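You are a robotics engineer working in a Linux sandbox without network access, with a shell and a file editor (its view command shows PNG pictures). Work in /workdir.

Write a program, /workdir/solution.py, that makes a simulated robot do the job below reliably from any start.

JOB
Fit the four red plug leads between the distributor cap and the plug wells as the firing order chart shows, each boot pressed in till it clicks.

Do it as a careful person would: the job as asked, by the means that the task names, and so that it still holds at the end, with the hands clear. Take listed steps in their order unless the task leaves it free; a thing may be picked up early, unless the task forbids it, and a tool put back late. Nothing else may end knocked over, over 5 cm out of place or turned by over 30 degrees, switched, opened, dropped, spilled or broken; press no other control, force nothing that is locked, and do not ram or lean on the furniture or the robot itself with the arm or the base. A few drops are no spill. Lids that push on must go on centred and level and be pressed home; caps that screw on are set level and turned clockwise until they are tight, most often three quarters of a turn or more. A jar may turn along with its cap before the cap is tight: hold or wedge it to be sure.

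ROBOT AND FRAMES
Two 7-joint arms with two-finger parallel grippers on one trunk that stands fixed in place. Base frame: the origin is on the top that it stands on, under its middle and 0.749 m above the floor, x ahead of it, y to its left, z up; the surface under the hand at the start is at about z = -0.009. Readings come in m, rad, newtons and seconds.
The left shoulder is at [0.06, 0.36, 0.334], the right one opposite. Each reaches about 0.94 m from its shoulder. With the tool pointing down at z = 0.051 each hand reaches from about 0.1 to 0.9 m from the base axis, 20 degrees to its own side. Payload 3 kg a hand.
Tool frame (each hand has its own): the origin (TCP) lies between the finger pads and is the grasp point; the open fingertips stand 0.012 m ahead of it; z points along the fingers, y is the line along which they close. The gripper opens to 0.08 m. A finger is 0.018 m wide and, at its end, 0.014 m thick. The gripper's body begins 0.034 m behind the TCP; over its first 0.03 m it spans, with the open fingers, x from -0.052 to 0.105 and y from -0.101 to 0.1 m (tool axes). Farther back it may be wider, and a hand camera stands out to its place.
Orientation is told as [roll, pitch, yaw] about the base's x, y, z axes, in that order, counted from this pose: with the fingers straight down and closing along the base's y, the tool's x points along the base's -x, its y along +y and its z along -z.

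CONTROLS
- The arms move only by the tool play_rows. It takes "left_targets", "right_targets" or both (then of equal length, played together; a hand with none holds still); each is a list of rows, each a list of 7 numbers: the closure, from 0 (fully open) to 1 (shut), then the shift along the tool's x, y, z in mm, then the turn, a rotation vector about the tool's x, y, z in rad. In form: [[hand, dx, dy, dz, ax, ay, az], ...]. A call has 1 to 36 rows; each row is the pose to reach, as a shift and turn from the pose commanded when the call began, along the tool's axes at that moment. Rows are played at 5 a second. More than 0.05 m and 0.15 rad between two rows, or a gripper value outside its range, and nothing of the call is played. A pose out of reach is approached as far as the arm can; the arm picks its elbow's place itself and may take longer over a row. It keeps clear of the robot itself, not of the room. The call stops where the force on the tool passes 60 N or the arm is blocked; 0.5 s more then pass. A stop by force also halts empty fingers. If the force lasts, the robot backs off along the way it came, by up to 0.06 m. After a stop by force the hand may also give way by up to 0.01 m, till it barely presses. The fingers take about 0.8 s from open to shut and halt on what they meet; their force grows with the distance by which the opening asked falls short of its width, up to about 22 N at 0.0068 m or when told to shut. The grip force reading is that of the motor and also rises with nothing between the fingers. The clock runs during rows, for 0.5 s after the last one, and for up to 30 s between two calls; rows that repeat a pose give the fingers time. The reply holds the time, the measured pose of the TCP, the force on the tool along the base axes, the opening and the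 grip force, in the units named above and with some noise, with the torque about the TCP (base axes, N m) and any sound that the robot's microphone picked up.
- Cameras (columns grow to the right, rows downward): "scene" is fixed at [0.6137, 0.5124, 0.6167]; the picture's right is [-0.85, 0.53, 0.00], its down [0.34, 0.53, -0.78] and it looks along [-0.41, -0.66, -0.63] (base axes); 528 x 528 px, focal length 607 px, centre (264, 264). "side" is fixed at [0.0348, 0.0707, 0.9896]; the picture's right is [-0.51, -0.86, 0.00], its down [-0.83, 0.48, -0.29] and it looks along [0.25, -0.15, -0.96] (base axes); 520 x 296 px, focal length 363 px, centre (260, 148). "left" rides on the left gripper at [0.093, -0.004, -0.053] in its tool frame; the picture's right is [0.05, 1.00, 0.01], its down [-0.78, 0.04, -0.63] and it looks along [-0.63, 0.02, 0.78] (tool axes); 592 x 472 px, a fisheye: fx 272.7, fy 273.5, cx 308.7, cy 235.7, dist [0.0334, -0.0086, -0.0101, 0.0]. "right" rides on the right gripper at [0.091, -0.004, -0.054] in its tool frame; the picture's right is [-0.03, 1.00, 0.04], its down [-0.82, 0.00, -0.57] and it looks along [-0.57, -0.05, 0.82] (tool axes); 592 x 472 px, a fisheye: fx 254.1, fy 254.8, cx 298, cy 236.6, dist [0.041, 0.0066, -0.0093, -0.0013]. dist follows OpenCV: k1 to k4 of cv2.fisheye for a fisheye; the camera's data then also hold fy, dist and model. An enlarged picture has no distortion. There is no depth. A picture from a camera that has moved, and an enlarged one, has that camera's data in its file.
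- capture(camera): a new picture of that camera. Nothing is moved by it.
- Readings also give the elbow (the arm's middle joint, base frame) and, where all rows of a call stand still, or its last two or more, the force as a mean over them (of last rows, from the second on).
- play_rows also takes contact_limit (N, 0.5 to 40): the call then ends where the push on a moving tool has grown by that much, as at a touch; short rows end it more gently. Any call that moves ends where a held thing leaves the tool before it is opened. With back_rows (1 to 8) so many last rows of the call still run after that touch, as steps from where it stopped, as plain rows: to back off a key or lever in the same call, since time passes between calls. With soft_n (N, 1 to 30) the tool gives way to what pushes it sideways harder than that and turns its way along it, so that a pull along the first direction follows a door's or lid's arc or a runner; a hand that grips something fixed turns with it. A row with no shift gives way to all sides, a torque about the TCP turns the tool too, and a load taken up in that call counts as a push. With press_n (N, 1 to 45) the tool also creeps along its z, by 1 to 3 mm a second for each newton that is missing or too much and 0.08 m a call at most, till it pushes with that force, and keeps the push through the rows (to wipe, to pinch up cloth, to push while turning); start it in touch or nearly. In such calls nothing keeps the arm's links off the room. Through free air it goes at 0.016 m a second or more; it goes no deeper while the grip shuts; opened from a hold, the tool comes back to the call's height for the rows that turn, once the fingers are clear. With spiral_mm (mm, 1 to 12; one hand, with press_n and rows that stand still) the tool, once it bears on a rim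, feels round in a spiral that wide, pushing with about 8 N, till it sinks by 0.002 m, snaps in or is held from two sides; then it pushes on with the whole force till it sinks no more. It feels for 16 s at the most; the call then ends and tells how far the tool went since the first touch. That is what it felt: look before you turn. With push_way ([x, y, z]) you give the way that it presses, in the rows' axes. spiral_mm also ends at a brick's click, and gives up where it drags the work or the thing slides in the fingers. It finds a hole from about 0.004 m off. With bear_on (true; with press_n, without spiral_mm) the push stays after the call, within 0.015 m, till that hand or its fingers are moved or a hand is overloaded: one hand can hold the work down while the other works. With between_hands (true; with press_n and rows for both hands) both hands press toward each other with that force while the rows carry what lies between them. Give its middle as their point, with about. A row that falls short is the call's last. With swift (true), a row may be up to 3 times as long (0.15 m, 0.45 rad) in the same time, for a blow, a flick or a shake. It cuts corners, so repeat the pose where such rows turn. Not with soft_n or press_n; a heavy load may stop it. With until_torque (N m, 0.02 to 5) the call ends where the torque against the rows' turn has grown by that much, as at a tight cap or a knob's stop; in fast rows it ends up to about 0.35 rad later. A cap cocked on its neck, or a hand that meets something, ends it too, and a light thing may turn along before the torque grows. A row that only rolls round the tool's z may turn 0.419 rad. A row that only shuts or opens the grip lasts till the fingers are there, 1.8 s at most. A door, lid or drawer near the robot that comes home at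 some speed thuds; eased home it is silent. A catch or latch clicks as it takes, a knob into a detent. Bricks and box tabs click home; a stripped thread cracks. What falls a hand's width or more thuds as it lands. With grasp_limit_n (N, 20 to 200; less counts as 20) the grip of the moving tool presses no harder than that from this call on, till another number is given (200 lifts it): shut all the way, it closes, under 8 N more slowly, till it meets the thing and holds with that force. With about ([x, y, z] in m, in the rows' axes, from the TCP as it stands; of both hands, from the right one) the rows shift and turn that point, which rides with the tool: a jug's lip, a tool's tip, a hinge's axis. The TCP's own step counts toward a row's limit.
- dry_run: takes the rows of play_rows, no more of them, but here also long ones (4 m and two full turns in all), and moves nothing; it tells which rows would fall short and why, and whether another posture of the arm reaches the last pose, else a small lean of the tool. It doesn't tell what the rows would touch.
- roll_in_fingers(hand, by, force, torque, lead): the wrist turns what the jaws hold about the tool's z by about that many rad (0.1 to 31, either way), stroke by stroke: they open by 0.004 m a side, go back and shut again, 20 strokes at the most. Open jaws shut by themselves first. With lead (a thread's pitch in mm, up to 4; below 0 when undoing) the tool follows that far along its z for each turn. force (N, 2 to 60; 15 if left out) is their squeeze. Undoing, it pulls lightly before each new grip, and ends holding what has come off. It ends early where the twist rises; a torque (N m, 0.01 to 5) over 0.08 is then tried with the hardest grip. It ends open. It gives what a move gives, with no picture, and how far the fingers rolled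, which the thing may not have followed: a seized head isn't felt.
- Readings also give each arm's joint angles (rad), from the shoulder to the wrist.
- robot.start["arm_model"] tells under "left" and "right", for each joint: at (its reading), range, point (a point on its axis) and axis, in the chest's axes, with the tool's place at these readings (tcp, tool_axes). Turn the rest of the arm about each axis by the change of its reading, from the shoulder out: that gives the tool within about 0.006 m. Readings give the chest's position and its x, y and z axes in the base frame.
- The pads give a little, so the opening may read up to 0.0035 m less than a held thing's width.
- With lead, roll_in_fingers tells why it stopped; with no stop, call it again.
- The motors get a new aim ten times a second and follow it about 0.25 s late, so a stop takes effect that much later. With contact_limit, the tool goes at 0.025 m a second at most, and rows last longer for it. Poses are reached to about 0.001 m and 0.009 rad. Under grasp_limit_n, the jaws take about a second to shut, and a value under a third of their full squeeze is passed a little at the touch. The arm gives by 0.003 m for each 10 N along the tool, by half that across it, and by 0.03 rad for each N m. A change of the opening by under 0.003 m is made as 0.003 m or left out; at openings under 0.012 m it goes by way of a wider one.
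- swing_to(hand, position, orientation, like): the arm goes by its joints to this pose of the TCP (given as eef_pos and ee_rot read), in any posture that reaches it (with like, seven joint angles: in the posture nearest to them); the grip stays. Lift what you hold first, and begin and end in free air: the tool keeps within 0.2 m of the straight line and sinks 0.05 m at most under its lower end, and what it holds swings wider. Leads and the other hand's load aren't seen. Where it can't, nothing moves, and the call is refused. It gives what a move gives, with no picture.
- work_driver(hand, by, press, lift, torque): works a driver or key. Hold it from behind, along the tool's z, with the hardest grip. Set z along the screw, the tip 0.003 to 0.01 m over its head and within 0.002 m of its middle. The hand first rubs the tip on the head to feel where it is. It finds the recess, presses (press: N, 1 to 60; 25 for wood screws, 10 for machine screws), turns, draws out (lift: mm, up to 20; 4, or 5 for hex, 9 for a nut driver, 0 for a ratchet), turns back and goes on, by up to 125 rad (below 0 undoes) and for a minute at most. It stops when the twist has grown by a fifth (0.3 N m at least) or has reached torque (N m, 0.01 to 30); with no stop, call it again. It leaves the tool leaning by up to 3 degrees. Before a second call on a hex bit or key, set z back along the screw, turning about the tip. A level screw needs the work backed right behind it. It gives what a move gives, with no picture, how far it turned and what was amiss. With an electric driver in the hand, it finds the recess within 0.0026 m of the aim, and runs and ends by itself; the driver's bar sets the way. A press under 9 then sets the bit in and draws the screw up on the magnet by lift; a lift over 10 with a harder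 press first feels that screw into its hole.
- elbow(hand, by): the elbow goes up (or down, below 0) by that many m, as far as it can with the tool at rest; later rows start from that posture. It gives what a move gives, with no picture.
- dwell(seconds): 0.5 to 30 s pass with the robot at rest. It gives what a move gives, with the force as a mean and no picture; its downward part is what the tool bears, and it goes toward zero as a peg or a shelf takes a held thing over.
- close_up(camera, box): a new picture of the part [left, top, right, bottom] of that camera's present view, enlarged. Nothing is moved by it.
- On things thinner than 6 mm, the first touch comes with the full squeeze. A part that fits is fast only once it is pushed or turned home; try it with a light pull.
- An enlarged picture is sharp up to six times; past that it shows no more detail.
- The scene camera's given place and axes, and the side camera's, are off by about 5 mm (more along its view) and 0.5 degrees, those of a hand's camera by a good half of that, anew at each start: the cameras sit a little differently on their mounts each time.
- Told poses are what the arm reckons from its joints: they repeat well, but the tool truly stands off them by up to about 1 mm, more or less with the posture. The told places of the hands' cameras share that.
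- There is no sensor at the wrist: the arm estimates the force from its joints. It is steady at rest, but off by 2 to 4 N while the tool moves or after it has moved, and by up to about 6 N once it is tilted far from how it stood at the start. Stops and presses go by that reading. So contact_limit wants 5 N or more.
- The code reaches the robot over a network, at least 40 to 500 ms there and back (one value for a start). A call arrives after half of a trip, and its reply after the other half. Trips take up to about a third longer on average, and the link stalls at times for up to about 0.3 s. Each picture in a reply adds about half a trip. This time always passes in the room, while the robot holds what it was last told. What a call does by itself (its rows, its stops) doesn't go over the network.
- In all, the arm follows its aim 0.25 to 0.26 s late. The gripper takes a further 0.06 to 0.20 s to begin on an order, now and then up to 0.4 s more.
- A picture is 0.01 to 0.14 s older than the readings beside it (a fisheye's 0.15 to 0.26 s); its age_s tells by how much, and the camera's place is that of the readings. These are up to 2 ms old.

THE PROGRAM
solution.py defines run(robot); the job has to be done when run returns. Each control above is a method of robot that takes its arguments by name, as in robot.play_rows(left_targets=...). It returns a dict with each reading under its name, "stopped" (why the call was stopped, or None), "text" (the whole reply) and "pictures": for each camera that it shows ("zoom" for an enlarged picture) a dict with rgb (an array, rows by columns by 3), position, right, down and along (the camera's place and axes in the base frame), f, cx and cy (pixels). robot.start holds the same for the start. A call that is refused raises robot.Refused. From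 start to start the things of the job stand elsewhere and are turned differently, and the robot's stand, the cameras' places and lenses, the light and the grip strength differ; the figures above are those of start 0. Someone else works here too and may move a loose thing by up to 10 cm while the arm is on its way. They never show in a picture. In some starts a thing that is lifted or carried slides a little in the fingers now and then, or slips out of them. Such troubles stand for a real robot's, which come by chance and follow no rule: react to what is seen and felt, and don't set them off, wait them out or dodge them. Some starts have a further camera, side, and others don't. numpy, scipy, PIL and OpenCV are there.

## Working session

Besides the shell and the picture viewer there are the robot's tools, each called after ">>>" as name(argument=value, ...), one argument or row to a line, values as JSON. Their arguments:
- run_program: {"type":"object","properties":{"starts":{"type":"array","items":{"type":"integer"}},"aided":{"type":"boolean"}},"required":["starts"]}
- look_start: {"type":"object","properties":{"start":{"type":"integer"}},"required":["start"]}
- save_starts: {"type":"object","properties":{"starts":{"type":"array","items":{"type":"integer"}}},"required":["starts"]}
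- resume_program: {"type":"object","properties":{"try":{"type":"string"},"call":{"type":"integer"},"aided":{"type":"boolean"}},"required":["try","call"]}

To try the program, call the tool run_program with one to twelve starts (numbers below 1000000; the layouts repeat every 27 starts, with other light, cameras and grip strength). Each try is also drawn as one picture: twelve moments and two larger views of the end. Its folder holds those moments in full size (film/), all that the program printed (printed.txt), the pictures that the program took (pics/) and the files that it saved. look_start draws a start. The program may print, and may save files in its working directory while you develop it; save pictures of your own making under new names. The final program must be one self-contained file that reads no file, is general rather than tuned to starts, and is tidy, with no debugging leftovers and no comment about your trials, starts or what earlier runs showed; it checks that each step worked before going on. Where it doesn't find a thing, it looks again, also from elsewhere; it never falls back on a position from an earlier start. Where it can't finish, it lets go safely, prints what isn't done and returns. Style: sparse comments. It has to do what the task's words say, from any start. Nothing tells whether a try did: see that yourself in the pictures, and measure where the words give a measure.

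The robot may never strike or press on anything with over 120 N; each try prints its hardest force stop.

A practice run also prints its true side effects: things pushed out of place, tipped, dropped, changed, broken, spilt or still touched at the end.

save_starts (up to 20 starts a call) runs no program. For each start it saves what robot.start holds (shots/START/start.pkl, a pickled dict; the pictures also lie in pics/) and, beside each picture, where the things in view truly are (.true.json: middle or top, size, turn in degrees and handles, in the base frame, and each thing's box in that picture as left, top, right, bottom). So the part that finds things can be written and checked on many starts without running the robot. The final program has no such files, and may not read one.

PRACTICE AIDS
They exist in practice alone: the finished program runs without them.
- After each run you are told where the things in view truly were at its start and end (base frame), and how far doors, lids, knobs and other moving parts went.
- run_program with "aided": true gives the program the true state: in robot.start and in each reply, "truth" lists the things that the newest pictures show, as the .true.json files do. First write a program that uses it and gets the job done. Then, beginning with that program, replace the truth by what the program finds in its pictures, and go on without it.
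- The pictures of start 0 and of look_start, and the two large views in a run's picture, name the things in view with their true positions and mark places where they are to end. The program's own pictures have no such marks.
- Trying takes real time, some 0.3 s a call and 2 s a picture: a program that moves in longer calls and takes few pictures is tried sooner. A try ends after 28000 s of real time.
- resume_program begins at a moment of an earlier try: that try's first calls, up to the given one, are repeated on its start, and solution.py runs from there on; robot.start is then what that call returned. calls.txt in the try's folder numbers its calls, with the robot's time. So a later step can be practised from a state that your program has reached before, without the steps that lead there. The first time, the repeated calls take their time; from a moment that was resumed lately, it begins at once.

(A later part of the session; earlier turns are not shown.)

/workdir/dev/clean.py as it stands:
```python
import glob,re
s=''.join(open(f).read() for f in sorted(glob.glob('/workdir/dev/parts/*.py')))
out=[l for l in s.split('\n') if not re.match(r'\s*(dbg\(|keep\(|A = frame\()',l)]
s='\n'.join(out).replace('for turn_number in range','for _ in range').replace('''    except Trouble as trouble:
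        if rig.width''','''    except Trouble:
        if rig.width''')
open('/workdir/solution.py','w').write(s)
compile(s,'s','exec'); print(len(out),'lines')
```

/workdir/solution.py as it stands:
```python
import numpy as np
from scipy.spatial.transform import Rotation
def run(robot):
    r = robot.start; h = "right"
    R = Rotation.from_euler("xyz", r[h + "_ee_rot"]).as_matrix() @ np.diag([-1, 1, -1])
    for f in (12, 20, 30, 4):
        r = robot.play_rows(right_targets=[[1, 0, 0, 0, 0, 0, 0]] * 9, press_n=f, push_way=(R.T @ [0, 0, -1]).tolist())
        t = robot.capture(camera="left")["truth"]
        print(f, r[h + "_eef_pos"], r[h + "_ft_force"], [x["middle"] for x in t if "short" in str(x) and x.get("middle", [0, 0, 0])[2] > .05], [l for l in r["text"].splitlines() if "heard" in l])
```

```bash
cd /workdir && ls runs/036_start147/pics | head -60 | tr '\n' ' '; sed -n 59,64p runs/036_start147/calls.txt | cut -c1-400
```

```text
000_left.json 000_left.png 000_right.json 000_right.png 000_scene.json 000_scene.png 000_side.json 000_side.png 001_left.json 001_left.png 002_right.json 002_right.png 005_left.json 005_left.png 007_right.json 007_right.png 009_left.json 009_left.png 010_right.json 010_right.png 014_zoom.json 014_zoom.png 017_zoom.json 017_zoom.png 019_zoom.json 019_zoom.png 022_zoom.json 022_zoom.png 024_zoom.json 024_zoom.png 027_zoom.json 027_zoom.png 031_zoom.json 031_zoom.png 033_zoom.json 033_zoom.png 036_zoom.json 036_zoom.png 038_zoom.json 038_zoom.png 041_zoom.json 041_zoom.png 043_zoom.json 043_zoom.png 046_zoom.json 046_zoom.png 048_zoom.json 048_zoom.png 049_right.json 049_right.png 052_zoom.json 052_zoom.png 053_right.json 053_right.png 055_zoom.json 055_zoom.png 056_right.json 056_right.png 059_zoom.json 059_zoom.png 59 115.0 s close_up
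60 117.2 s play_rows
61 120.0 s play_rows
62 122.7 s play_rows
63 123.0 s close_up
64 128.3 s play_rows
```

```bash
cd /workdir && cat > /tmp/z.py <<'E'
import pickle,zlib,numpy as np,cv2
L=lambda f:pickle.loads(zlib.decompress(open('/workdir/runs/036_start147/'+f,'rb').read()))
a=L('pre059.bin')[0]['rgb']; b=L('held063.bin')[0][0]['rgb']
im=np.hstack([cv2.resize(x,(600,600)) for x in (a,b)])
cv2.imwrite('/workdir/dev/v.png',im[...,::-1])
E
python3 /tmp/z.py
```

```text
(no output)
```

View /workdir/dev/v.png

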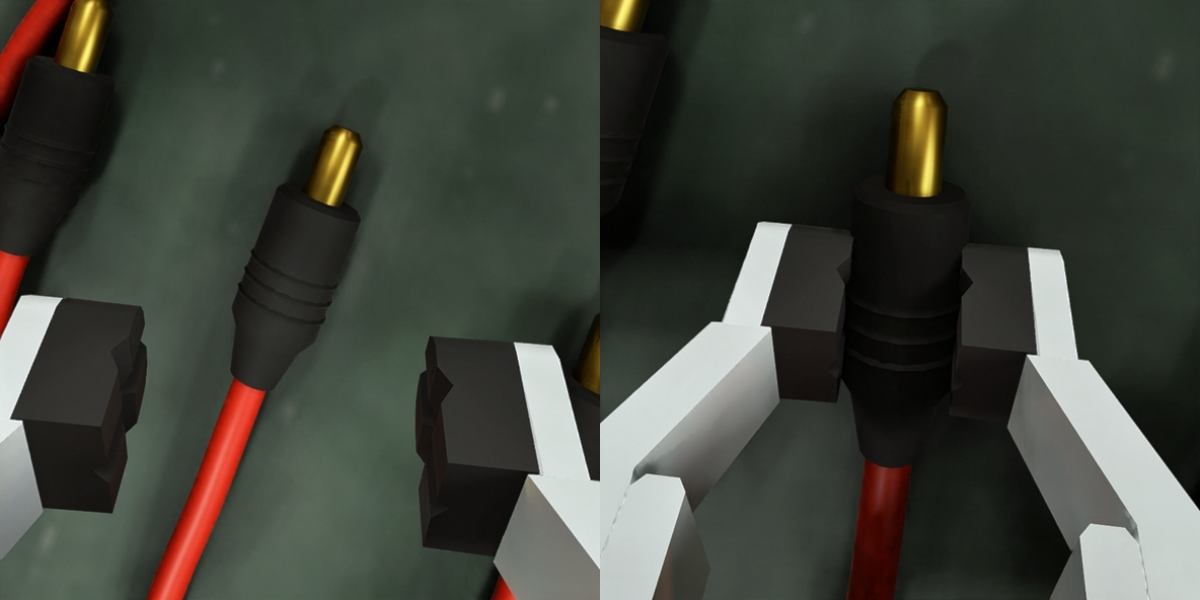

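```bash
cd /workdir && python3 dev/clean.py && python3 -c "import solution" && (python3 -m pyflakes solution.py 2>&1 | head); grep -n -E 'dbg|keep\(|\.calls|truth|open\(|print\(' solution.py | head -20; awk 'length>130' solution.py | wc -l; sed -n 1,365p solution.py
```

```text
2063 lines
python3.13: No module named pyflakes
1345:            print("Looking again: %s." % trouble)
2045:            print("Looking again: %s." % trouble)
2058:        print("Stopped: %s." % trouble)
2062:    print("All four leads are fitted." if len(filled) == 8 else "Not done: no boot in %s." % (", ".join(missing) or "any hole"))
1
"""Fit four plug leads between the distributor cap and the plug wells, as the chart shows."""
import itertools
from contextlib import contextmanager
from dataclasses import dataclass, replace

import cv2
import numpy as np
from scipy import ndimage
from scipy.optimize import least_squares, linear_sum_assignment
from scipy.spatial import cKDTree
from scipy.spatial.transform import Rotation

HANDS = ("left", "right")
UP = np.array([0.0, 0.0, 1.0])
TOOL_DOWN = np.diag([-1.0, 1.0, -1.0])


class Trouble(Exception):
    """A step did not work out."""


def other_hand(hand):
    return HANDS[hand == "left"]


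# ---------------------------------------------------------------- geometry

def norm(v):
    return np.sqrt(np.einsum("...i,...i", v, v))


def unit(v):
    v = np.asarray(v, float)
    return v / np.maximum(norm(v), 1e-12)[..., None]


def turn(vector):
    return Rotation.from_rotvec(vector).as_matrix()


def turn_of(matrix):
    return Rotation.from_matrix(matrix).as_rotvec()


def across(v, axis):
    return v - np.sum(v * axis, axis=-1)[..., None] * axis


def frame(z, x):
    z = unit(z)
    x = unit(across(np.asarray(x, float), z))
    return np.stack([x, np.cross(z, x), z], axis=-1)


def grid(*axes):
    return np.stack(np.meshgrid(*axes, indexing="ij"), axis=-1)


@dataclass
class Pose:
    R: np.ndarray
    p: np.ndarray

    def world(self, points):
        return points @ self.R.T + self.p

    def local(self, points):
        return (points - self.p) @ self.R

    def shifted(self, by):
        return Pose(self.R, self.p + by)

    def then(self, other):
        return Pose(self.R @ other.R, self.world(other.p))

    def inverse(self):
        return Pose(self.R.T, -self.p @ self.R)

    def line_to(self, goal, step, angle):
        spin = turn_of(self.R.T @ goal.R)
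        n = max(1, int(np.ceil(max(norm(goal.p - self.p) / step, norm(spin) / angle))))
        return [Pose(self.R @ turn(spin * k / n), self.p + (goal.p - self.p) * k / n) for k in range(1, n + 1)]


class View:
    """A picture with its camera model; `pose` has the axes right, down and along."""

    def __init__(self, data, camera):
        self.rgb = np.array(data["rgb"], np.float32)
        self.camera = camera
        self.robot, self.maps, self.ridges, self.soft = np.zeros((0, 4)), None, None, {}
        self.f = np.array([data["f"], data.get("fy", data["f"])], float)
        self.c = np.array([data["cx"], data["cy"]], float) - 0.5
        self.dist = np.asarray(data["dist"], float) if data.get("model") == "fisheye" else None
        axes = np.column_stack([data["right"], data["down"], data["along"]])
        self.pose = Pose(turn(turn_of(axes)), np.asarray(data["position"], float))

    def stretch(self, angle):
        return 1 + sum(k * angle ** (2 * i + 2) for i, k in enumerate(self.dist) if k)

    def project(self, points):
        q = self.pose.local(np.asarray(points, float))
        if self.dist is None:
            scale = 1 / np.maximum(q[..., 2], 1e-4)
        else:
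            radius = np.maximum(norm(q[..., :2]), 1e-9)
            angle = np.arctan2(radius, q[..., 2])
            scale = angle * self.stretch(np.minimum(angle, 1.3)) / radius
        return self.c + self.f * q[..., :2] * scale[..., None]

    def rays(self, pixels):
        xy = (np.asarray(pixels, float) - self.c) / self.f
        if self.dist is not None:
            angle = radius = np.maximum(norm(xy), 1e-9)
            for _ in range(8):
                angle = radius / self.stretch(np.minimum(angle, 1.3))
            xy = xy * (np.tan(np.minimum(angle, 1.5)) / radius)[..., None]
        return unit(np.concatenate([xy, np.ones_like(xy[..., :1])], axis=-1)) @ self.pose.R.T

    def on_plane(self, pixels, point, normal=UP):
        rays = self.rays(pixels)
        return self.pose.p + rays * (((point - self.pose.p) @ normal) / (rays @ normal))[..., None]

    def shows(self, pixels, border=2):
        size = np.array(self.rgb.shape[1::-1])
        inside = (pixels > border) & (pixels < size - 1 - border)
        inside = inside[..., 0] & inside[..., 1]
        if self.dist is not None:
            inside &= norm((pixels - self.c) / self.f) < 1.05
        return inside

    def colours(self, points):
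        return sample(self.rgb, self.project(points))


def sample(image, pixels):
    """Bilinear values at any array of pixels; zero outside the picture."""
    flat = np.clip(pixels.reshape(-1, 2), -9, 9000).astype(np.float32)
    rows = np.pad(flat, ((0, -len(flat) % 1024), (0, 0))).reshape(-1, 1024, 2)
    values = cv2.remap(image, rows, None, cv2.INTER_LINEAR)
    return values.reshape((-1,) + image.shape[2:])[:len(flat)].reshape(pixels.shape[:-1] + image.shape[2:])


def blur(image, sigma):
    return cv2.GaussianBlur(np.asarray(image, np.float32), (0, 0), sigma)


def ramp(value, low, high):
    return np.clip((value - low) / (high - low), 0, 1)


def spheres(points, radius):
    points = np.asarray(points, float).reshape(-1, 3)
    return np.column_stack([points, np.full(len(points), radius)])


def sphere_gap(points, balls, far=0.13):
    """Distance from points to the nearest of some spheres, up to `far`."""
    distance, index = cKDTree(balls[:, :3]).query(points, k=3, distance_upper_bound=far)
    return np.minimum(distance - np.append(balls[:, 3], 0)[index], far).min(axis=-1)


# ---------------------------------------------------------------- the engine stand

def white_of(view):
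    """Colour cast of a camera, from the brightest surfaces that it sees."""
    light = view.rgb.sum(axis=2)
    usable = view.rgb.max(axis=2) < 250
    pixels = view.rgb[usable & (light >= np.percentile(light[usable], 85))]
    return np.median(pixels / pixels.mean(axis=1)[:, None], axis=0)


# Proportions of the stand, for a plate of this length; the boots scale with it.
PLATE_LENGTH = 0.383
WELLS = np.array([[0, -0.0015 - 0.048 * k, 0.0615] for k in range(4)])
TOWERS = np.array([[x * 0.0208, 0.1043 + y * 0.0208, 0.0777] for x, y in ((-1, 1), (1, 1), (1, -1), (-1, -1))])


@dataclass
class Stand:
    """`holes` holds the wells, from the cap outward, then the towers, clockwise from above."""
    pose: Pose
    scale: float
    holes: np.ndarray

    @property
    def table(self):
        return self.pose.p[2]

    @property
    def back(self):
        return self.pose.R[:, 0]

    @classmethod
    def around(cls, holes):
        model = np.vstack([WELLS, TOWERS])
        a, b = (p[:, 0] + 1j * p[:, 1] for p in (model - model.mean(axis=0), holes - holes.mean(axis=0)))
        fit = np.vdot(a, b) / np.vdot(a, a)
        R = turn(UP * np.angle(fit))
        return cls(Pose(R, holes.mean(axis=0) - abs(fit) * R @ model.mean(axis=0)), abs(fit), holes)


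def find_stand(views):
    """A first estimate of the stand, from its blue plate."""
    cell = 0.002
    points = grid(np.arange(0.1, 0.75, cell), np.arange(-0.7, 0.7, cell), [0.0])[:, :, 0]
    votes = 0
    for view in views:
        c = view.colours(points)
        votes = votes + ramp((c[..., 2] - c[..., :2].max(axis=-1)) / (c[..., 2] + 10), 0.1, 0.2)
    blue = ndimage.binary_opening(votes > 1.3, iterations=1)
    labels, count = ndimage.label(ndimage.binary_dilation(blue, iterations=8))
    for k in np.argsort(-ndimage.sum(blue, labels, range(1, count + 1)))[:3] + 1:
        corners = cv2.boxPoints(cv2.minAreaRect(points[blue & (labels == k)][:, :2].astype(np.float32))).astype(float)
        short, long = sorted([corners[1] - corners[0], corners[2] - corners[1]], key=norm)
        if 0.08 < norm(short) < 0.2 and 0.3 < norm(long) < 0.55:
            back = np.append(short * np.sign(short[0]), 0)
            pose, scale = Pose(frame(UP, back), np.append(corners.mean(axis=0), -0.007)), norm(long) / PLATE_LENGTH
            return Stand(pose, scale, pose.world(np.vstack([WELLS, TOWERS]) * scale))
    return None


def ring_mean(image, inner, outer):
    """Mean of a picture over a ring around each cell; radii in cells."""
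    reach = np.arange(-int(outer + 1), int(outer + 1) + 1)
    radius = norm(grid(reach, reach))
    kernel = np.clip(outer - radius + 0.5, 0, 1) * np.clip(radius - inner + 0.5, 0, 1)
    return cv2.filter2D(np.asarray(image, np.float32), -1, (kernel / kernel.sum()).astype(np.float32))


def spot_holes(view, stand, reach):
    """Pixels of the eight holes, searched this far round where they are expected; NaN where not seen."""
    cell = 0.0004
    mm = 0.001 * stand.scale / cell
    pixels = np.full((8, 2), np.nan)
    for first in (0, 4):
        expected = stand.pose.local(stand.holes[first:first + 4])
        low, high = expected.min(axis=0) - reach - 0.025, expected.max(axis=0) + reach + 0.025
        level = expected[:, 2].mean()
        c = view.colours(stand.pose.world(grid(*map(np.arange, low[:2], high[:2], [cell] * 2), [level])[:, :, 0]))
        light = c.max(axis=-1)
        if np.mean(light > 0) < 0.6:
            continue
        bright = np.percentile(light[light > 0], 70)
        dark = 1 - (ramp(light, 0.35 * bright, 0.7 * bright) if first == 0 else ramp(light, 15, 0.6 * bright))
        radius, rim = (13 * mm, 16 * mm) if first == 0 else (3.5 * mm, 6 * mm)
        score = ring_mean(dark, radius - 4 * mm, radius) - ring_mean(dark, radius, rim)
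        cells = np.round((expected[:, :2] - low[:2]) / cell).astype(int)
        n, slack = int(reach / cell), int(0.005 / cell)
        loose = ndimage.maximum_filter(score, slack) + 0.2 * score
        together = sum(loose[i - n:i + n + 1, j - n:j + n + 1] for i, j in cells)
        cells += np.array(np.unravel_index(together.argmax(), together.shape)) - n
        for k, (i, j) in enumerate(cells):
            patch = score[i - slack:i + slack + 1, j - slack:j + slack + 1]
            if patch.max() > 0.55:
                peak = np.array(ndimage.center_of_mass(np.maximum(patch - 0.75 * patch.max(), 0)))
                place = np.append(low[:2] + (peak + [i, j] - slack) * cell, level)
                pixels[first + k] = view.project(stand.pose.world(place))
    pixels[~view.shows(np.nan_to_num(pixels), 25)] = np.nan
    return pixels


def adjust(views, spots, stand):
    """The holes' places and the errors of the hand cameras' mounts that best explain the pictures."""
    spread = np.concatenate([np.full(24, 0.05), np.tile([0.006, 0.006, 0.006, 0.003, 0.003, 0.005], 2),
                             np.tile([0.0008] * 3 + [0.0004] * 3, len(views))])
    seen = np.isfinite(np.array(spots)[..., 0])

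    def unpack(x):
        x = x * spread
        errors = [Pose(R, p) for R, p in zip(turn(x[24:].reshape(-1, 6)[:, :3]), x[24:].reshape(-1, 6)[:, 3:])]
        return stand.holes + x[:24].reshape(8, 3), dict(zip(HANDS, errors)), errors[2:]

    def misfit(x):
        holes, trim, sags = unpack(x)
        moved = [view.pose.world(view.pose.then(trim[view.camera]).then(sag).local(holes))
                 for view, sag in zip(views, sags)]
        return np.nan_to_num([(v.project(p) - pixels) / v.f / 0.0008 for v, p, pixels in zip(views, moved, spots)])

    x, weight = np.zeros(len(spread)), np.ones(seen.shape)
    for _ in range(4):
        x = least_squares(lambda x: np.append(misfit(x) * weight[..., None], x), x).x
        weight = 1 / np.hypot(1, norm(misfit(x)) / 2)
    if np.sum(seen & (weight > 0.5), axis=0).min() < 3:
        raise Trouble("the holes were not seen well enough")
    holes, trim, _ = unpack(x)
    return Stand.around(holes), trim


# ---------------------------------------------------------------- the chart and the labels

NUMERALS = ([(8, 6), (24, 0), (24, 60), (8, 60), (40, 60)],
            [(6, 4), (22, 0), (36, 5), (39, 16), (34, 29), (6, 55), (6, 60), (40, 60)],
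            [(8, 2), (26, 0), (38, 10), (33, 25), (17, 28), (34, 32), (40, 46), (28, 60), (6, 58)],
            [(35, 60), (35, 0), (29, 0), (3, 39), (3, 45), (45, 45)])


def glyph(ink):
    """The main blot of ink, centred and brought to one height."""
    labels, count = ndimage.label(ink)
    if not count:
        return np.zeros(32 * 32)
    blot = labels == 1 + np.argmax(ndimage.sum(ink, labels, range(1, count + 1)))
    x, y, width, height = cv2.boundingRect(blot.astype(np.uint8))
    steps = np.linspace(-0.6, 0.6, 32) * height
    shape = blur(sample(np.float32(blot), grid(steps, steps)[..., ::-1] + [x + width / 2, y + height / 2]), 1.5)
    return unit((shape - shape.mean()).ravel())


def read_numbers(patches):
    """Which of the numbers 1 to 4 each upright patch shows; None if they are not legible."""
    patterns = [glyph(cv2.polylines(np.zeros((100, 100), np.uint8), [np.array(strokes) + 10], False, 1, 12))
                for strokes in NUMERALS]
    likeness = np.array([glyph(patch < 0.6 * np.percentile(patch, 80)) for patch in patches]) @ np.transpose(patterns)
    rows, columns = linear_sum_assignment(-likeness)
    return (columns + 1).tolist() if likeness[rows, columns].min() > 0.8 else None


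def read_chart(view):
    """The numbers on the chart's drawing of the cap, clockwise; None if it is not in view."""
    r, g, b = np.moveaxis(blur(view.rgb, 0.7), -1, 0)
    outlines, tree = cv2.findContours(np.uint8((r > 1.35 * g) | (r + g + b < 300)), cv2.RETR_CCOMP, cv2.CHAIN_APPROX_NONE)
    areas = np.array([cv2.contourArea(line) for line in outlines])
    for disc in np.flatnonzero(areas > 1200):
        circles = np.flatnonzero((tree[0, :, 3] == disc) & (areas > 0.05 * areas[disc]) & (areas < 0.2 * areas[disc]))
        if len(circles) != 4:
            continue
        centres = np.array([cv2.fitEllipse(outlines[k])[0] for k in circles])
        middle = centres.mean(axis=0)
        upward = view.project(view.pose.p + view.rays(middle) + 0.01 * UP) - middle
        clockwise = np.argsort(np.angle(((centres - middle) @ [1, 1j]) / (upward @ [1, 1j])) % (2 * np.pi))
        corners = np.float32([[1, -1], [1, 1], [-1, 1], [-1, -1]])
        warp = cv2.getPerspectiveTransform(corners, np.float32(centres[clockwise]))
        window = grid(np.linspace(-0.56, 0.56, 48), np.linspace(-0.42, 0.42, 36))[..., ::-1]
        numbers = read_numbers([sample(g, cv2.perspectiveTransform(window + corner, warp)) for corner in corners])
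        if numbers:
            return numbers
    return None


def read_wells(views, stand):
    window = grid(np.linspace(-0.0152, -0.0268, 48), np.linspace(0.005, -0.005, 42), [0])[:, :, 0] * stand.scale
    labels = [well + window @ stand.pose.R.T for well in stand.holes[:4]]
    for view in views:
        numbers = read_numbers([view.colours(label)[..., 1] for label in labels])
        if numbers:
            return numbers
    raise Trouble("the wells' numbers are not legible")


def ringed_tower(views, stand):
    """Which tower has the white ring that marks number 1."""
    angles = np.linspace(0, 2 * np.pi, 24, endpoint=False)
    ring = stand.scale * np.column_stack([0.0093 * np.cos(angles), 0.0093 * np.sin(angles), 0 * angles - 0.015])
    whiteness = sum(view.colours(stand.holes[4:, None] + ring).min(axis=-1).mean(axis=1) for view in views
                    if view.shows(view.project(stand.holes[4:]), 20).all())
    if np.sum(whiteness > 0.7 * np.max(whiteness)) != 1:
        raise Trouble("the ring that marks tower 1 was not seen")
    return int(np.argmax(whiteness))


# ---------------------------------------------------------------- cables

CABLE_RADIUS = 0.0035
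RIDGE_SCALES = np.array([1.6, 2.6, 4.2, 6.8])
```

```bash
cd /workdir && sed -n 365,815p solution.py
```

```text
RIDGE_SCALES = np.array([1.6, 2.6, 4.2, 6.8])


def fused(wide, enlarged):
    """One picture with the field of the first and the detail of the second."""
    axes = dict(zip(("right", "down", "along"), wide.pose.R.T))
    view = View(dict(axes, rgb=0, position=wide.pose.p, f=400, cx=420, cy=350, model="fisheye", dist=[0]), wide.camera)
    points = view.pose.p + view.rays(grid(np.arange(640), np.arange(840))[..., ::-1])
    pixels = enlarged.project(points)
    view.rgb = np.where(enlarged.shows(pixels)[..., None], sample(enlarged.rgb, pixels), wide.colours(points))
    view.robot = wide.robot
    return view


def unhidden(view):
    """Mask of the pixels that the robot does not cover."""
    rows, columns = view.rgb.shape[:2]
    pixels = grid(np.arange(3.5, rows, 8), np.arange(3.5, columns, 8))[..., ::-1]
    centres, radii = view.robot[:, :3] - view.pose.p, view.robot[:, 3]
    ahead = norm(centres) > radii + 0.015
    covered = view.rays(pixels) @ centres[ahead].T > np.sqrt(norm(centres[ahead]) ** 2 - radii[ahead] ** 2)
    return cv2.resize(np.float32(view.shows(pixels) & ~covered.any(axis=-1)), (columns, rows))


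def features(view):
    """Channels that are high on rubber, on brass, on red cable and wherever the view is free."""
    if view.maps is None:
        r, g, b = np.moveaxis(view.rgb, -1, 0)
        light = view.rgb.max(axis=-1) + 1.5 * np.maximum(0, blur(g - (r + b) / 2, 1))
        brass = 0.85 * g - b - 0.5 * np.maximum(0, r - 1.35 * g) - np.maximum(0, g - r)
        view.maps = np.dstack([-light, np.maximum(brass, 0), np.maximum(r - 1.2 * np.maximum(g, b), 0) / 3, unhidden(view)])
    return view.maps


def ridges(view):
    """How much each pixel looks like the middle of a red cable, at four apparent widths; -1 where hidden."""
    if view.ridges is None:
        red, free = features(view)[..., 2], features(view)[..., 3]
        red, layers = red * 46 / max(np.percentile(red, 99.7), 20), []
        for sigma in RIDGE_SCALES:
            smooth = blur(red, sigma)
            xx, yy, xy = (cv2.Sobel(smooth, -1, *order) / 4 for order in ((2, 0), (0, 2), (1, 1)))
            bend = sigma ** 2 * (np.hypot((xx - yy) / 2, xy) - (xx + yy) / 2)
            layers.append(np.where(free > 0.9, np.tanh(np.maximum(bend, 0) / 11) * ramp(red, 8, 20), -1))
        view.ridges = np.dstack(layers).astype(np.float32)
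    return view.ridges


def cable_seen(view, points):
    values = sample(ridges(view) + 1, view.project(points)) - 1
    size = 0.65 * CABLE_RADIUS * view.f[0] / norm(points - view.pose.p)
    layer = np.searchsorted(np.sqrt(RIDGE_SCALES[1:] * RIDGE_SCALES[:-1]), size)
    return np.take_along_axis(values, layer[..., None], axis=-1)[..., 0]


def cable_score(views, points):
    values = np.array([cable_seen(view, points) for view in views])
    return np.maximum(values, 0).sum(axis=0) / np.maximum(np.sum(values >= 0, axis=0), 0.6 * len(views))


def thinned(points, cell):
    """Indices of the first point in each cell of space, in their order."""
    return np.sort(np.unique(np.floor(points / cell).astype(np.int64) @ [1, 1 << 16, 1 << 32], return_index=True)[1])


def cable_cloud(views, stand):
    """Points on the cables' middle lines."""
    heights = stand.table + np.arange(0.001, 0.33, 0.0025)
    found, scores = [], []
    for view in views:
        ridge = ridges(view)[..., :3].max(axis=-1)
        pixels = np.argwhere((ridge > 0.5) & (ridge > ndimage.maximum_filter(ridge, 3) - 0.02))[::3, ::-1]
        rays = view.rays(pixels)
        rays = rays[rays[:, 2] < -0.3]
        points = view.pose.p + rays[:, None] * ((heights - view.pose.p[2]) / rays[:, 2:])[..., None]
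        misses = np.zeros(points.shape[:2])
        for other in views:
            alive = misses < 2
            misses[alive] += np.abs(cable_seen(other, points[alive])) < 0.1 if alive.any() else 0
        score = np.zeros(points.shape[:2])
        if np.any(misses < 2):
            score[misses < 2] = cable_score(views, points[misses < 2])
        found.append(points[np.arange(len(points)), score.argmax(axis=1)])
        scores.append(score.max(axis=1))
    found, scores = np.vstack(found), np.concatenate(scores)
    found = found[np.argsort(-scores)[:np.sum(scores > 0.55)]]
    found = found[stand_distance(found, stand) > 0.001]
    found = found[thinned(found, 0.003)]
    return found[cKDTree(found).query_ball_point(found, 0.012, return_length=True) > 3]


# ---------------------------------------------------------------- boots

@dataclass
class Kind:
    """A boot's outline: where its chamfer, plug, body and cone end, counted from the tip, and their radii."""
    name: str
    chamfer: float
    plug: float
    body: float
    length: float
    tip_radius: float
    plug_radius: float
    radius: float
    cone_radius: float
    root_radius: float

    def scaled(self, s):
        return Kind(self.name, *(s * v for v in list(vars(self).values())[1:]))


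SHORT = Kind("short", 0.002, 0.0133, 0.035, 0.0462, 0.0022, 0.0036, 0.0078, 0.007, 0.00405)
LONG = Kind("long", 0.002, 0.0318, 0.0618, 0.072, 0.0058, 0.0072, 0.0101, 0.0096, 0.004)


@dataclass(eq=False)
class Boot:
    """`way` points from the cable to the tip."""
    kind: Kind
    tip: np.ndarray
    way: np.ndarray
    score: float = 0.0
    hole: int = None

    @property
    def seated(self):
        return self.hole is not None

    def at(self, distance):
        return self.tip - np.multiply.outer(distance, self.way)

    @property
    def root(self):
        return self.at(self.kind.length)

    @property
    def middle(self):
        return self.at((self.kind.plug + self.kind.body) / 2)

    def balls(self):
        k = self.kind
        plug = np.linspace(k.plug_radius, k.plug, 4)
        body = np.linspace(k.plug + 0.004, k.body, 6)
        return np.vstack([spheres(self.at(plug), k.plug_radius), spheres(self.at(body), k.radius)])

    def clear_of(self, others):
        return all(sphere_gap(self.balls()[:, :3], other.balls()).min() > 0 for other in others)

    def moved(self, pose):
        return Boot(self.kind, pose.world(self.tip), pose.R @ self.way, self.score)


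def outline(kind, tips, ways, eye, margin, density=1):
    """Points just inside and outside the edges that boots show to an eye, and the channel that tells them apart."""
    k = kind
    ahead = np.sum((tips - eye) * ways, axis=1)[:, None]
    toward = across(eye - tips, ways)
    reach = np.maximum(norm(toward), 1e-3)[:, None]
    toward = toward / reach
    sideways = np.cross(ways, toward)
    plug = int(k.name == "short")
    slope = (k.root_radius - k.cone_radius) / (k.length - k.body)
    sides = [(t, k.plug_radius, 0, plug) for t in np.linspace(1.5 * k.chamfer, 0.75 * k.plug, density * (4 - plug))]
    sides += [(t, k.radius, 0, 0) for t in np.linspace(k.plug + 0.001, k.body - 0.001, 5 * density)]
    sides += [(k.length - d, k.root_radius - slope * d, slope, 0) for d in np.linspace(0, 0.009, density + 2)[1:-1]]
    sides += [(k.length + 0.006, CABLE_RADIUS, 0, 2)]
    edges = [(t, r, np.clip((r + m * (ahead - t)) / reach, -1, 1), 0, 1, channel) for t, r, m, channel in sides]
    behind = np.sign(ahead - k.plug)
    blunt = np.abs(ahead) > reach
    edges += [(k.chamfer * blunt, np.where(blunt, k.plug_radius, k.tip_radius), np.sign(ahead) * c, -1, 0, plug)
              for c in (0.99, 0.85)]
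    edges += [(k.plug, k.radius, behind * (0.5 + 0.2 * plug), -1, 0.3, 0)]
    edges += [(k.length, k.root_radius, c + 0 * ahead, -1, 0, 2) for c in (0.99, 0.93)]
    edges += [(k.plug, np.where(behind > 0, k.radius, k.plug_radius), 0.98 + 0 * ahead, 1, 0, 1)] * plug
    t, r, cos, along, out, channel = (np.hstack([np.broadcast_to(v, ahead.shape) for v in column] * 2)[..., None]
                                      for column in zip(*edges))
    sin = np.sqrt(1 - cos ** 2) * np.repeat([1, -1], len(edges))[:, None]
    radial = cos * toward[:, None] + sin * sideways[:, None]
    points = tips[:, None] - t * ways[:, None] + r * radial
    step = margin * (out * radial - along * ways[:, None])
    return np.stack([points - step, points + step]), channel[0, :, 0]


def boot_scores(views, kind, tips, ways, margin):
    total = count = 0
    for view in views:
        sigma = max(0.7, round(0.6 * margin * view.f[0] / np.median(norm(tips - view.pose.p))))
        if sigma not in view.soft:
            view.soft[sigma] = blur(features(view), sigma)
        points, channel = outline(kind, tips, ways, view.pose.p, margin)
        values = sample(view.soft[sigma], view.project(points))
        inner, outer = values[:, :, np.arange(len(channel)), channel]
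        contrast = np.maximum((inner - outer) / (np.abs(inner - outer) + 6), -0.3)
        contrast = np.where(channel == 0, np.minimum(contrast, ramp(inner, -130, -80)), contrast)
        contrast -= (channel != 2) * ramp(values[0, ..., 2], 15, 35) * 0.5
        free = values[..., 3].min(axis=0)
        total = total + np.mean(free * contrast + (1 - free) * 0.1, axis=1)
        count = count + np.mean(free + (1 - free) * 0.3, axis=1)
    return total / count


def best_views(views, point, count):
    def merit(view):
        return sample(features(view), view.project(point))[3] * view.f[0] / norm(point - view.pose.p)

    return sorted(views, key=merit)[-count:]


def fit_boot(views, boot, shift, tilt, margins=(0.003, 0.002, 0.0013, 0.0013), tries=150):
    """The pose near a guess that best matches the pictures; shift and tilt are the spreads searched, per axis."""
    random = np.random.default_rng(1)
    half = boot.kind.length / 2
    mean = np.concatenate([boot.at(half), boot.way])
    root = np.diag(np.concatenate([np.broadcast_to(shift, 3), np.broadcast_to(tilt, 3)]))
    covariance = root @ root
    for margin in np.repeat(margins, 2):
        x = np.vstack([mean, random.multivariate_normal(mean, covariance, tries)])
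        x[:, 3:] = unit(x[:, 3:])
        scores = boot_scores(views, boot.kind, x[:, :3] + half * x[:, 3:], x[:, 3:], margin)
        best = x[np.argsort(-scores)[:12]]
        covariance = 0.85 * (best - mean).T @ (best - mean) / len(best) + 0.1 * covariance
        mean, tries = best.mean(axis=0), min(tries, 150)
    way = unit(mean[3:])
    tip = mean[:3] + half * way
    return Boot(boot.kind, tip, way, boot_scores(views, boot.kind, tip[None], way[None], margins[-1])[0])


def true_edges(view, boot, reach):
    """Where the picture has the boot's edges, within `reach` of its outline: pixels, normals and weights."""
    points, channel = outline(boot.kind, boot.tip[None], boot.way[None], view.pose.p, reach, 4)
    inner, outer = view.project(points[:, 0])
    share, rows = np.linspace(0, 1, 61), np.arange(len(inner))
    pixels = inner[:, None] + share[:, None] * (outer - inner)[:, None]
    pace = 60 / norm(outer - inner)[:, None]
    signal = sample(blur(features(view), 1.2), pixels)[rows, :, channel]
    steep = norm(np.gradient(sample(blur(view.rgb, 1), pixels), axis=1)) * pace
    steep = ndimage.gaussian_filter1d(steep, 0.7 * pace.mean(), axis=1)
    falling = np.maximum(-np.gradient(signal, axis=1) * pace, 0)
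    peak = np.argmax(np.sqrt(steep * falling) * np.exp(-6 * (share - 0.5) ** 2), axis=1)
    around = steep * (np.abs(np.arange(61) - peak[:, None]) < 3 * pace)
    mass = np.maximum(around - 0.6 * around.max(axis=1)[:, None], 1e-9)
    found = inner + (mass @ share / mass.sum(axis=1))[:, None] * (outer - inner)
    weights = ramp(steep[rows, peak], 3, 25) * ramp(falling[rows, peak], 0.5, 2) * sample(features(view), found)[:, 3]
    return found, unit(outer - inner), weights


def measure_held(views, guess):
    """The boot's pose in the fingers, from pictures in tool axes; its score is the share of its edges that fit."""
    kind, grip = guess.kind, guess.tip @ guess.way
    axes = frame(guess.way, [0, 1, 0])
    spread = np.array([0.001, 0.002, 0.005, 0.03, 0.13])

    def posed(x):
        way = unit(guess.way + x[..., 3:] @ axes[:, :2].T)
        return Boot(kind, guess.at(grip) + x[..., :3] @ axes.T + grip * way, way)

    def misses(x, edges):
        boot = posed(x[None])
        pixels = [view.project(outline(kind, boot.tip, boot.way, view.pose.p, 0, 4)[0][0, 0]) for view in views]
        return np.array([np.sum((at - found) * normals, axis=1) * norm(view.pose.p) / view.f[0]
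                         for view, at, (found, normals, _) in zip(views, pixels, edges)])

    def residuals(x, edges, weights, noise):
        off = misses(x, edges) / noise
        return np.append(0.5 * weights * off / np.sqrt(1 + off ** 2 / 4), x / spread)

    starts = np.random.default_rng(4).normal(0, spread, (6000, 5))
    scores = boot_scores(views, kind, posed(starts).tip, posed(starts).way, 0.0015)
    fits = []
    for x in starts[np.argsort(0.005 * norm(starts / spread) ** 2 - scores)[:5]]:
        for reach, noise in ((0.003, 5e-4), (0.002, 3e-4), (0.0015, 2e-4)):
            edges = [true_edges(view, posed(x), reach) for view in views]
            weights = np.array([edge[2] for edge in edges])
            x = least_squares(residuals, x, x_scale=spread, max_nfev=6, args=(edges, weights, noise)).x
        fits.append(posed(x))
        fits[-1].score = np.mean(np.sqrt(weights) * np.exp(-(misses(x, edges) / 5e-4) ** 2))
    return max(fits, key=lambda boot: boot.score)


def boot_candidates(views, cloud, kinds, known, play):
    """Boots that may begin within about `play` of a cable, other than the known ones."""
    tree = cKDTree(cloud)
    roots = cloud[thinned(cloud, 0.005)]
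    roots = roots[sphere_gap(roots, spheres([boot.root for boot in known], 0.012)) > 0]
    ways = np.array([np.linalg.svd(cloud[near] - cloud[near].mean(axis=0), full_matrices=False)[2][0]
                     for near in tree.query_ball_point(roots, 0.016 + 2 * play)])
    roots, ways = np.repeat(np.vstack([roots, roots]), 40, axis=0), np.repeat(np.vstack([ways, -ways]), 40, axis=0)
    random = np.random.default_rng(2)
    roots = random.normal(roots + ways * random.uniform(0, 0.007, (len(ways), 1)), play)
    ways = unit(random.normal(ways, 0.2))
    cores = roots[:, None] + ways[:, None] * np.array([[0.006], [0.016], [0.028]])
    values = np.array([sample(features(view), view.project(cores)) for view in views])
    light = np.sum(np.minimum(-values[..., 0], 110) * values[..., 3], axis=(0, 2)) + 110
    keep = np.argsort(light / (values[..., 3].sum(axis=(0, 2)) + 1))[:2500]
    roots, ways = roots[keep], ways[keep]
    for kind in kinds:
        tips = roots + kind.length * ways
        scores = boot_scores(views, kind, tips, ways, 0.003)
        for _ in range(10):
            k = scores.argmax()
            if scores[k] < 0.15:
                break
            near = best_views(views, tips[k], 5)
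            fan = unit(ways[k] + random.normal(0, 0.15, (500, 3)))
            ends = roots[k] + random.normal(0, 0.0015, fan.shape) + kind.length * fan
            best = boot_scores(near, kind, ends, fan, 0.003).argmax()
            boot = fit_boot(near, Boot(kind, ends[best], fan[best]), 0.002, 0.08)
            if boot.score > 0.3:
                yield from (boot, fit_boot(near, Boot(kind, boot.root, -boot.way), 0.003, 0.1, tries=500))
            scores[norm(roots - roots[k]) + 0.02 * norm(ways - ways[k]) < 0.022] = -1


def find_boots(views, cloud, kinds, known):
    """The known boots and those at the cables' other ends."""
    boots, candidates = known, []
    for play, least in ((0, 0.3), (0.006, 0.52)):
        sure = [boot for boot in boots if boot.score > least]
        if len(sure) < 8:
            candidates += [boot for boot in boot_candidates(views, cloud, kinds, sure, play) if boot.score > least]
        boots = list(known)
        for boot in sorted(candidates, key=lambda boot: -boot.score):
            if boot.clear_of(boots) and sum(other.kind.name == boot.kind.name for other in boots) < 4:
                boots.append(boot)
    return boots


# ---------------------------------------------------------------- whole leads

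STEP = 0.008


@dataclass(eq=False)
class Lead:
    short: Boot
    long: Boot
    line: np.ndarray

    @property
    def length(self):
        return norm(np.diff(self.line, axis=0)).sum()

    @property
    def course(self):
        """The middle line from tip to tip."""
        return np.vstack([np.linspace(self.short.tip, self.short.root, 7), self.line[1:-1],
                          np.linspace(self.long.root, self.long.tip, 10)])

    def mate(self, boot):
        return self.long if boot.kind.name == "short" else self.short

    def has(self, boot):
        return any(norm(end.middle - boot.middle) < 0.013 for end in (self.short, self.long))


def follow_cable(views, start, boots, leads):
    """Smooth lines along red cable from a boot, one step longer each time, as (lines, costs), the best first."""
    random = np.random.default_rng(3)
    cover = np.vstack([boot.balls() for boot in boots])
    taken = spheres([point for lead in leads for point in np.linspace(lead.line[:-1], lead.line[1:], 3, axis=1)], 0.004)
    lines, ways, costs = start.root[None, None], -start.way[None], np.zeros(1)
    for _ in range(int(0.52 / STEP)):
        parent = random.integers(0, len(ways), 5000)
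        new = unit(ways[parent] + random.normal(0, 0.2, (len(parent), 3)))
        points = lines[parent, -1] + STEP * new
        miss = np.maximum(ramp(cable_score(views, points), 0.75, 0.15), 0.6 * (sphere_gap(points, taken) < 0))
        miss *= np.where(sphere_gap(points, cover) < 0.008, 0.5, 1)
        total = costs[parent] + miss + 1.5 * norm(new - ways[parent]) ** 2
        keep = np.argsort(total)
        keep = keep[thinned(points[keep] + 0.012 * new[keep], 0.004)[:250]]
        lines, ways, costs = np.hstack([lines[parent[keep]], points[keep, None]]), new[keep], total[keep]
        yield lines, costs


def arrivals(traces, end):
    """The (cost per step, line) of the traces that lead into a boot."""
    for lines, costs in traces:
        off, ways = lines[:, -1] - end.root, unit(lines[:, -1] - lines[:, -2])
        final = costs + (norm(across(off, end.way)) / 0.004) ** 2 + 3 * norm(ways - end.way) ** 2
        final[norm(off) > STEP] = np.inf
        if final.min() < np.inf:
            yield final.min() / lines.shape[1], np.vstack([lines[final.argmin(), :-1], end.root])


def centred(views, line):
    """The line moved onto the cable's middle."""
    smooth = line.copy()
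    smooth[2:-2] = ndimage.gaussian_filter1d(line, 1.2, axis=0)[2:-2]
    axes, around = frame(np.gradient(smooth, axis=0), [0.3, 0.1, 1]), np.linspace(-0.004, 0.004, 13)
    points = smooth[:, None] + grid(around, around, [0]).reshape(-1, 3) @ axes.transpose(0, 2, 1)
    scores = ndimage.gaussian_filter1d(cable_score(views, points), 1.2, axis=0)
    weights = np.maximum(scores - 0.9 * scores.max(axis=1)[:, None], 1e-9)[..., None]
    return np.sum(points * weights, axis=1) / weights.sum(axis=1)


def lead_of(start, end, line):
    return Lead(start, end, line) if start.kind.name == "short" else Lead(end, start, line[::-1])


def pair_up(traces, wells, lengths):
    """The leads that the traces make of their boots; all are of one length, and `lengths` gathers the measures of it."""
    shorts, longs = ([boot for boot in traces if boot.kind.name == name] for name in ("short", "long"))
    taken, options = [wells[short.hole] for short in shorts if short.seated], []
    for short in shorts:
        fitted = [long for long in longs if short.seated and long.hole == wells[short.hole]]
        found = [(cost, lead_of(start, end, line)) for long in fitted or longs if fitted or long.hole not in taken
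                 for start, end in ((short, long), (long, short)) for cost, line in arrivals(traces[start], end)]
        lengths += [lead.length for cost, lead in sorted(found, key=lambda option: option[0])[:1] if cost < 0.4]
        options += found
    costs, best = np.full((len(shorts), len(longs)), 0.55), {}
    for cost, lead in options if lengths else ():
        cost += 0.1 * ((lead.length - np.median(lengths)) / 0.025) ** 2
        pair = shorts.index(lead.short), longs.index(lead.long)
        if cost < costs[pair]:
            costs[pair], best[pair] = cost, lead
    return [best[pair] for pair in zip(*linear_sum_assignment(costs)) if pair in best]


def likely_lead(views, boot, line, kind, waiting, reach):
    """The lead along a trace that met no boot: it ends at a waiting one that it passes within reach, or at a hidden one."""
    for mate in waiting:
        gaps = norm(line - mate.root)
        if mate.kind.name == kind.name and gaps[len(line) // 2:].min() < reach:
            return lead_of(boot, mate, np.vstack([line[:max(gaps.argmin(), len(line) // 2)], mate.root]))
    way = unit(line[-1] - line[-4])
    guess = Boot(kind, line[-1] + kind.length * way, way)
    return lead_of(boot, fit_boot(best_views(views, guess.middle, 5), guess, 0.005, 0.15, tries=1500), line)


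def link_boots(views, boots, kinds, wells, lengths):
    """Pair the boots along their cables."""
    def single(boot):
        return not any(lead.has(boot) for lead in leads)

    leads, filled = [], [boot.hole for boot in boots if boot.seated]
    for _ in range(2):
        traces = {boot: list(follow_cable(views, boot, boots, leads)) for boot in boots if single(boot)}
        leads += pair_up(traces, wells, lengths)
    waiting = [boot for boot in traces if boot.hole in wells and wells[boot.hole] not in filled]
    for boot in [boot for boot in traces if not boot.seated] + waiting if lengths else ():
        lines, costs = traces[boot][:round(np.median(lengths) / STEP)][-1]
        if len(leads) < 4 and costs[0] < 0.4 * len(lines[0]) and single(boot):
            lead = likely_lead(views, boot, lines[0], kinds[boot.kind.name == "short"], filter(single, waiting),
                               0.07 if len(leads) < 3 else 0.15)
            if lead.mate(boot).clear_of([end for other in leads for end in (other.short, other.long)]):
                leads.append(lead)
    return [replace(lead, line=centred(views, lead.line)) for lead in leads]


# ---------------------------------------------------------------- arm model

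def finger_spheres(opening):
```

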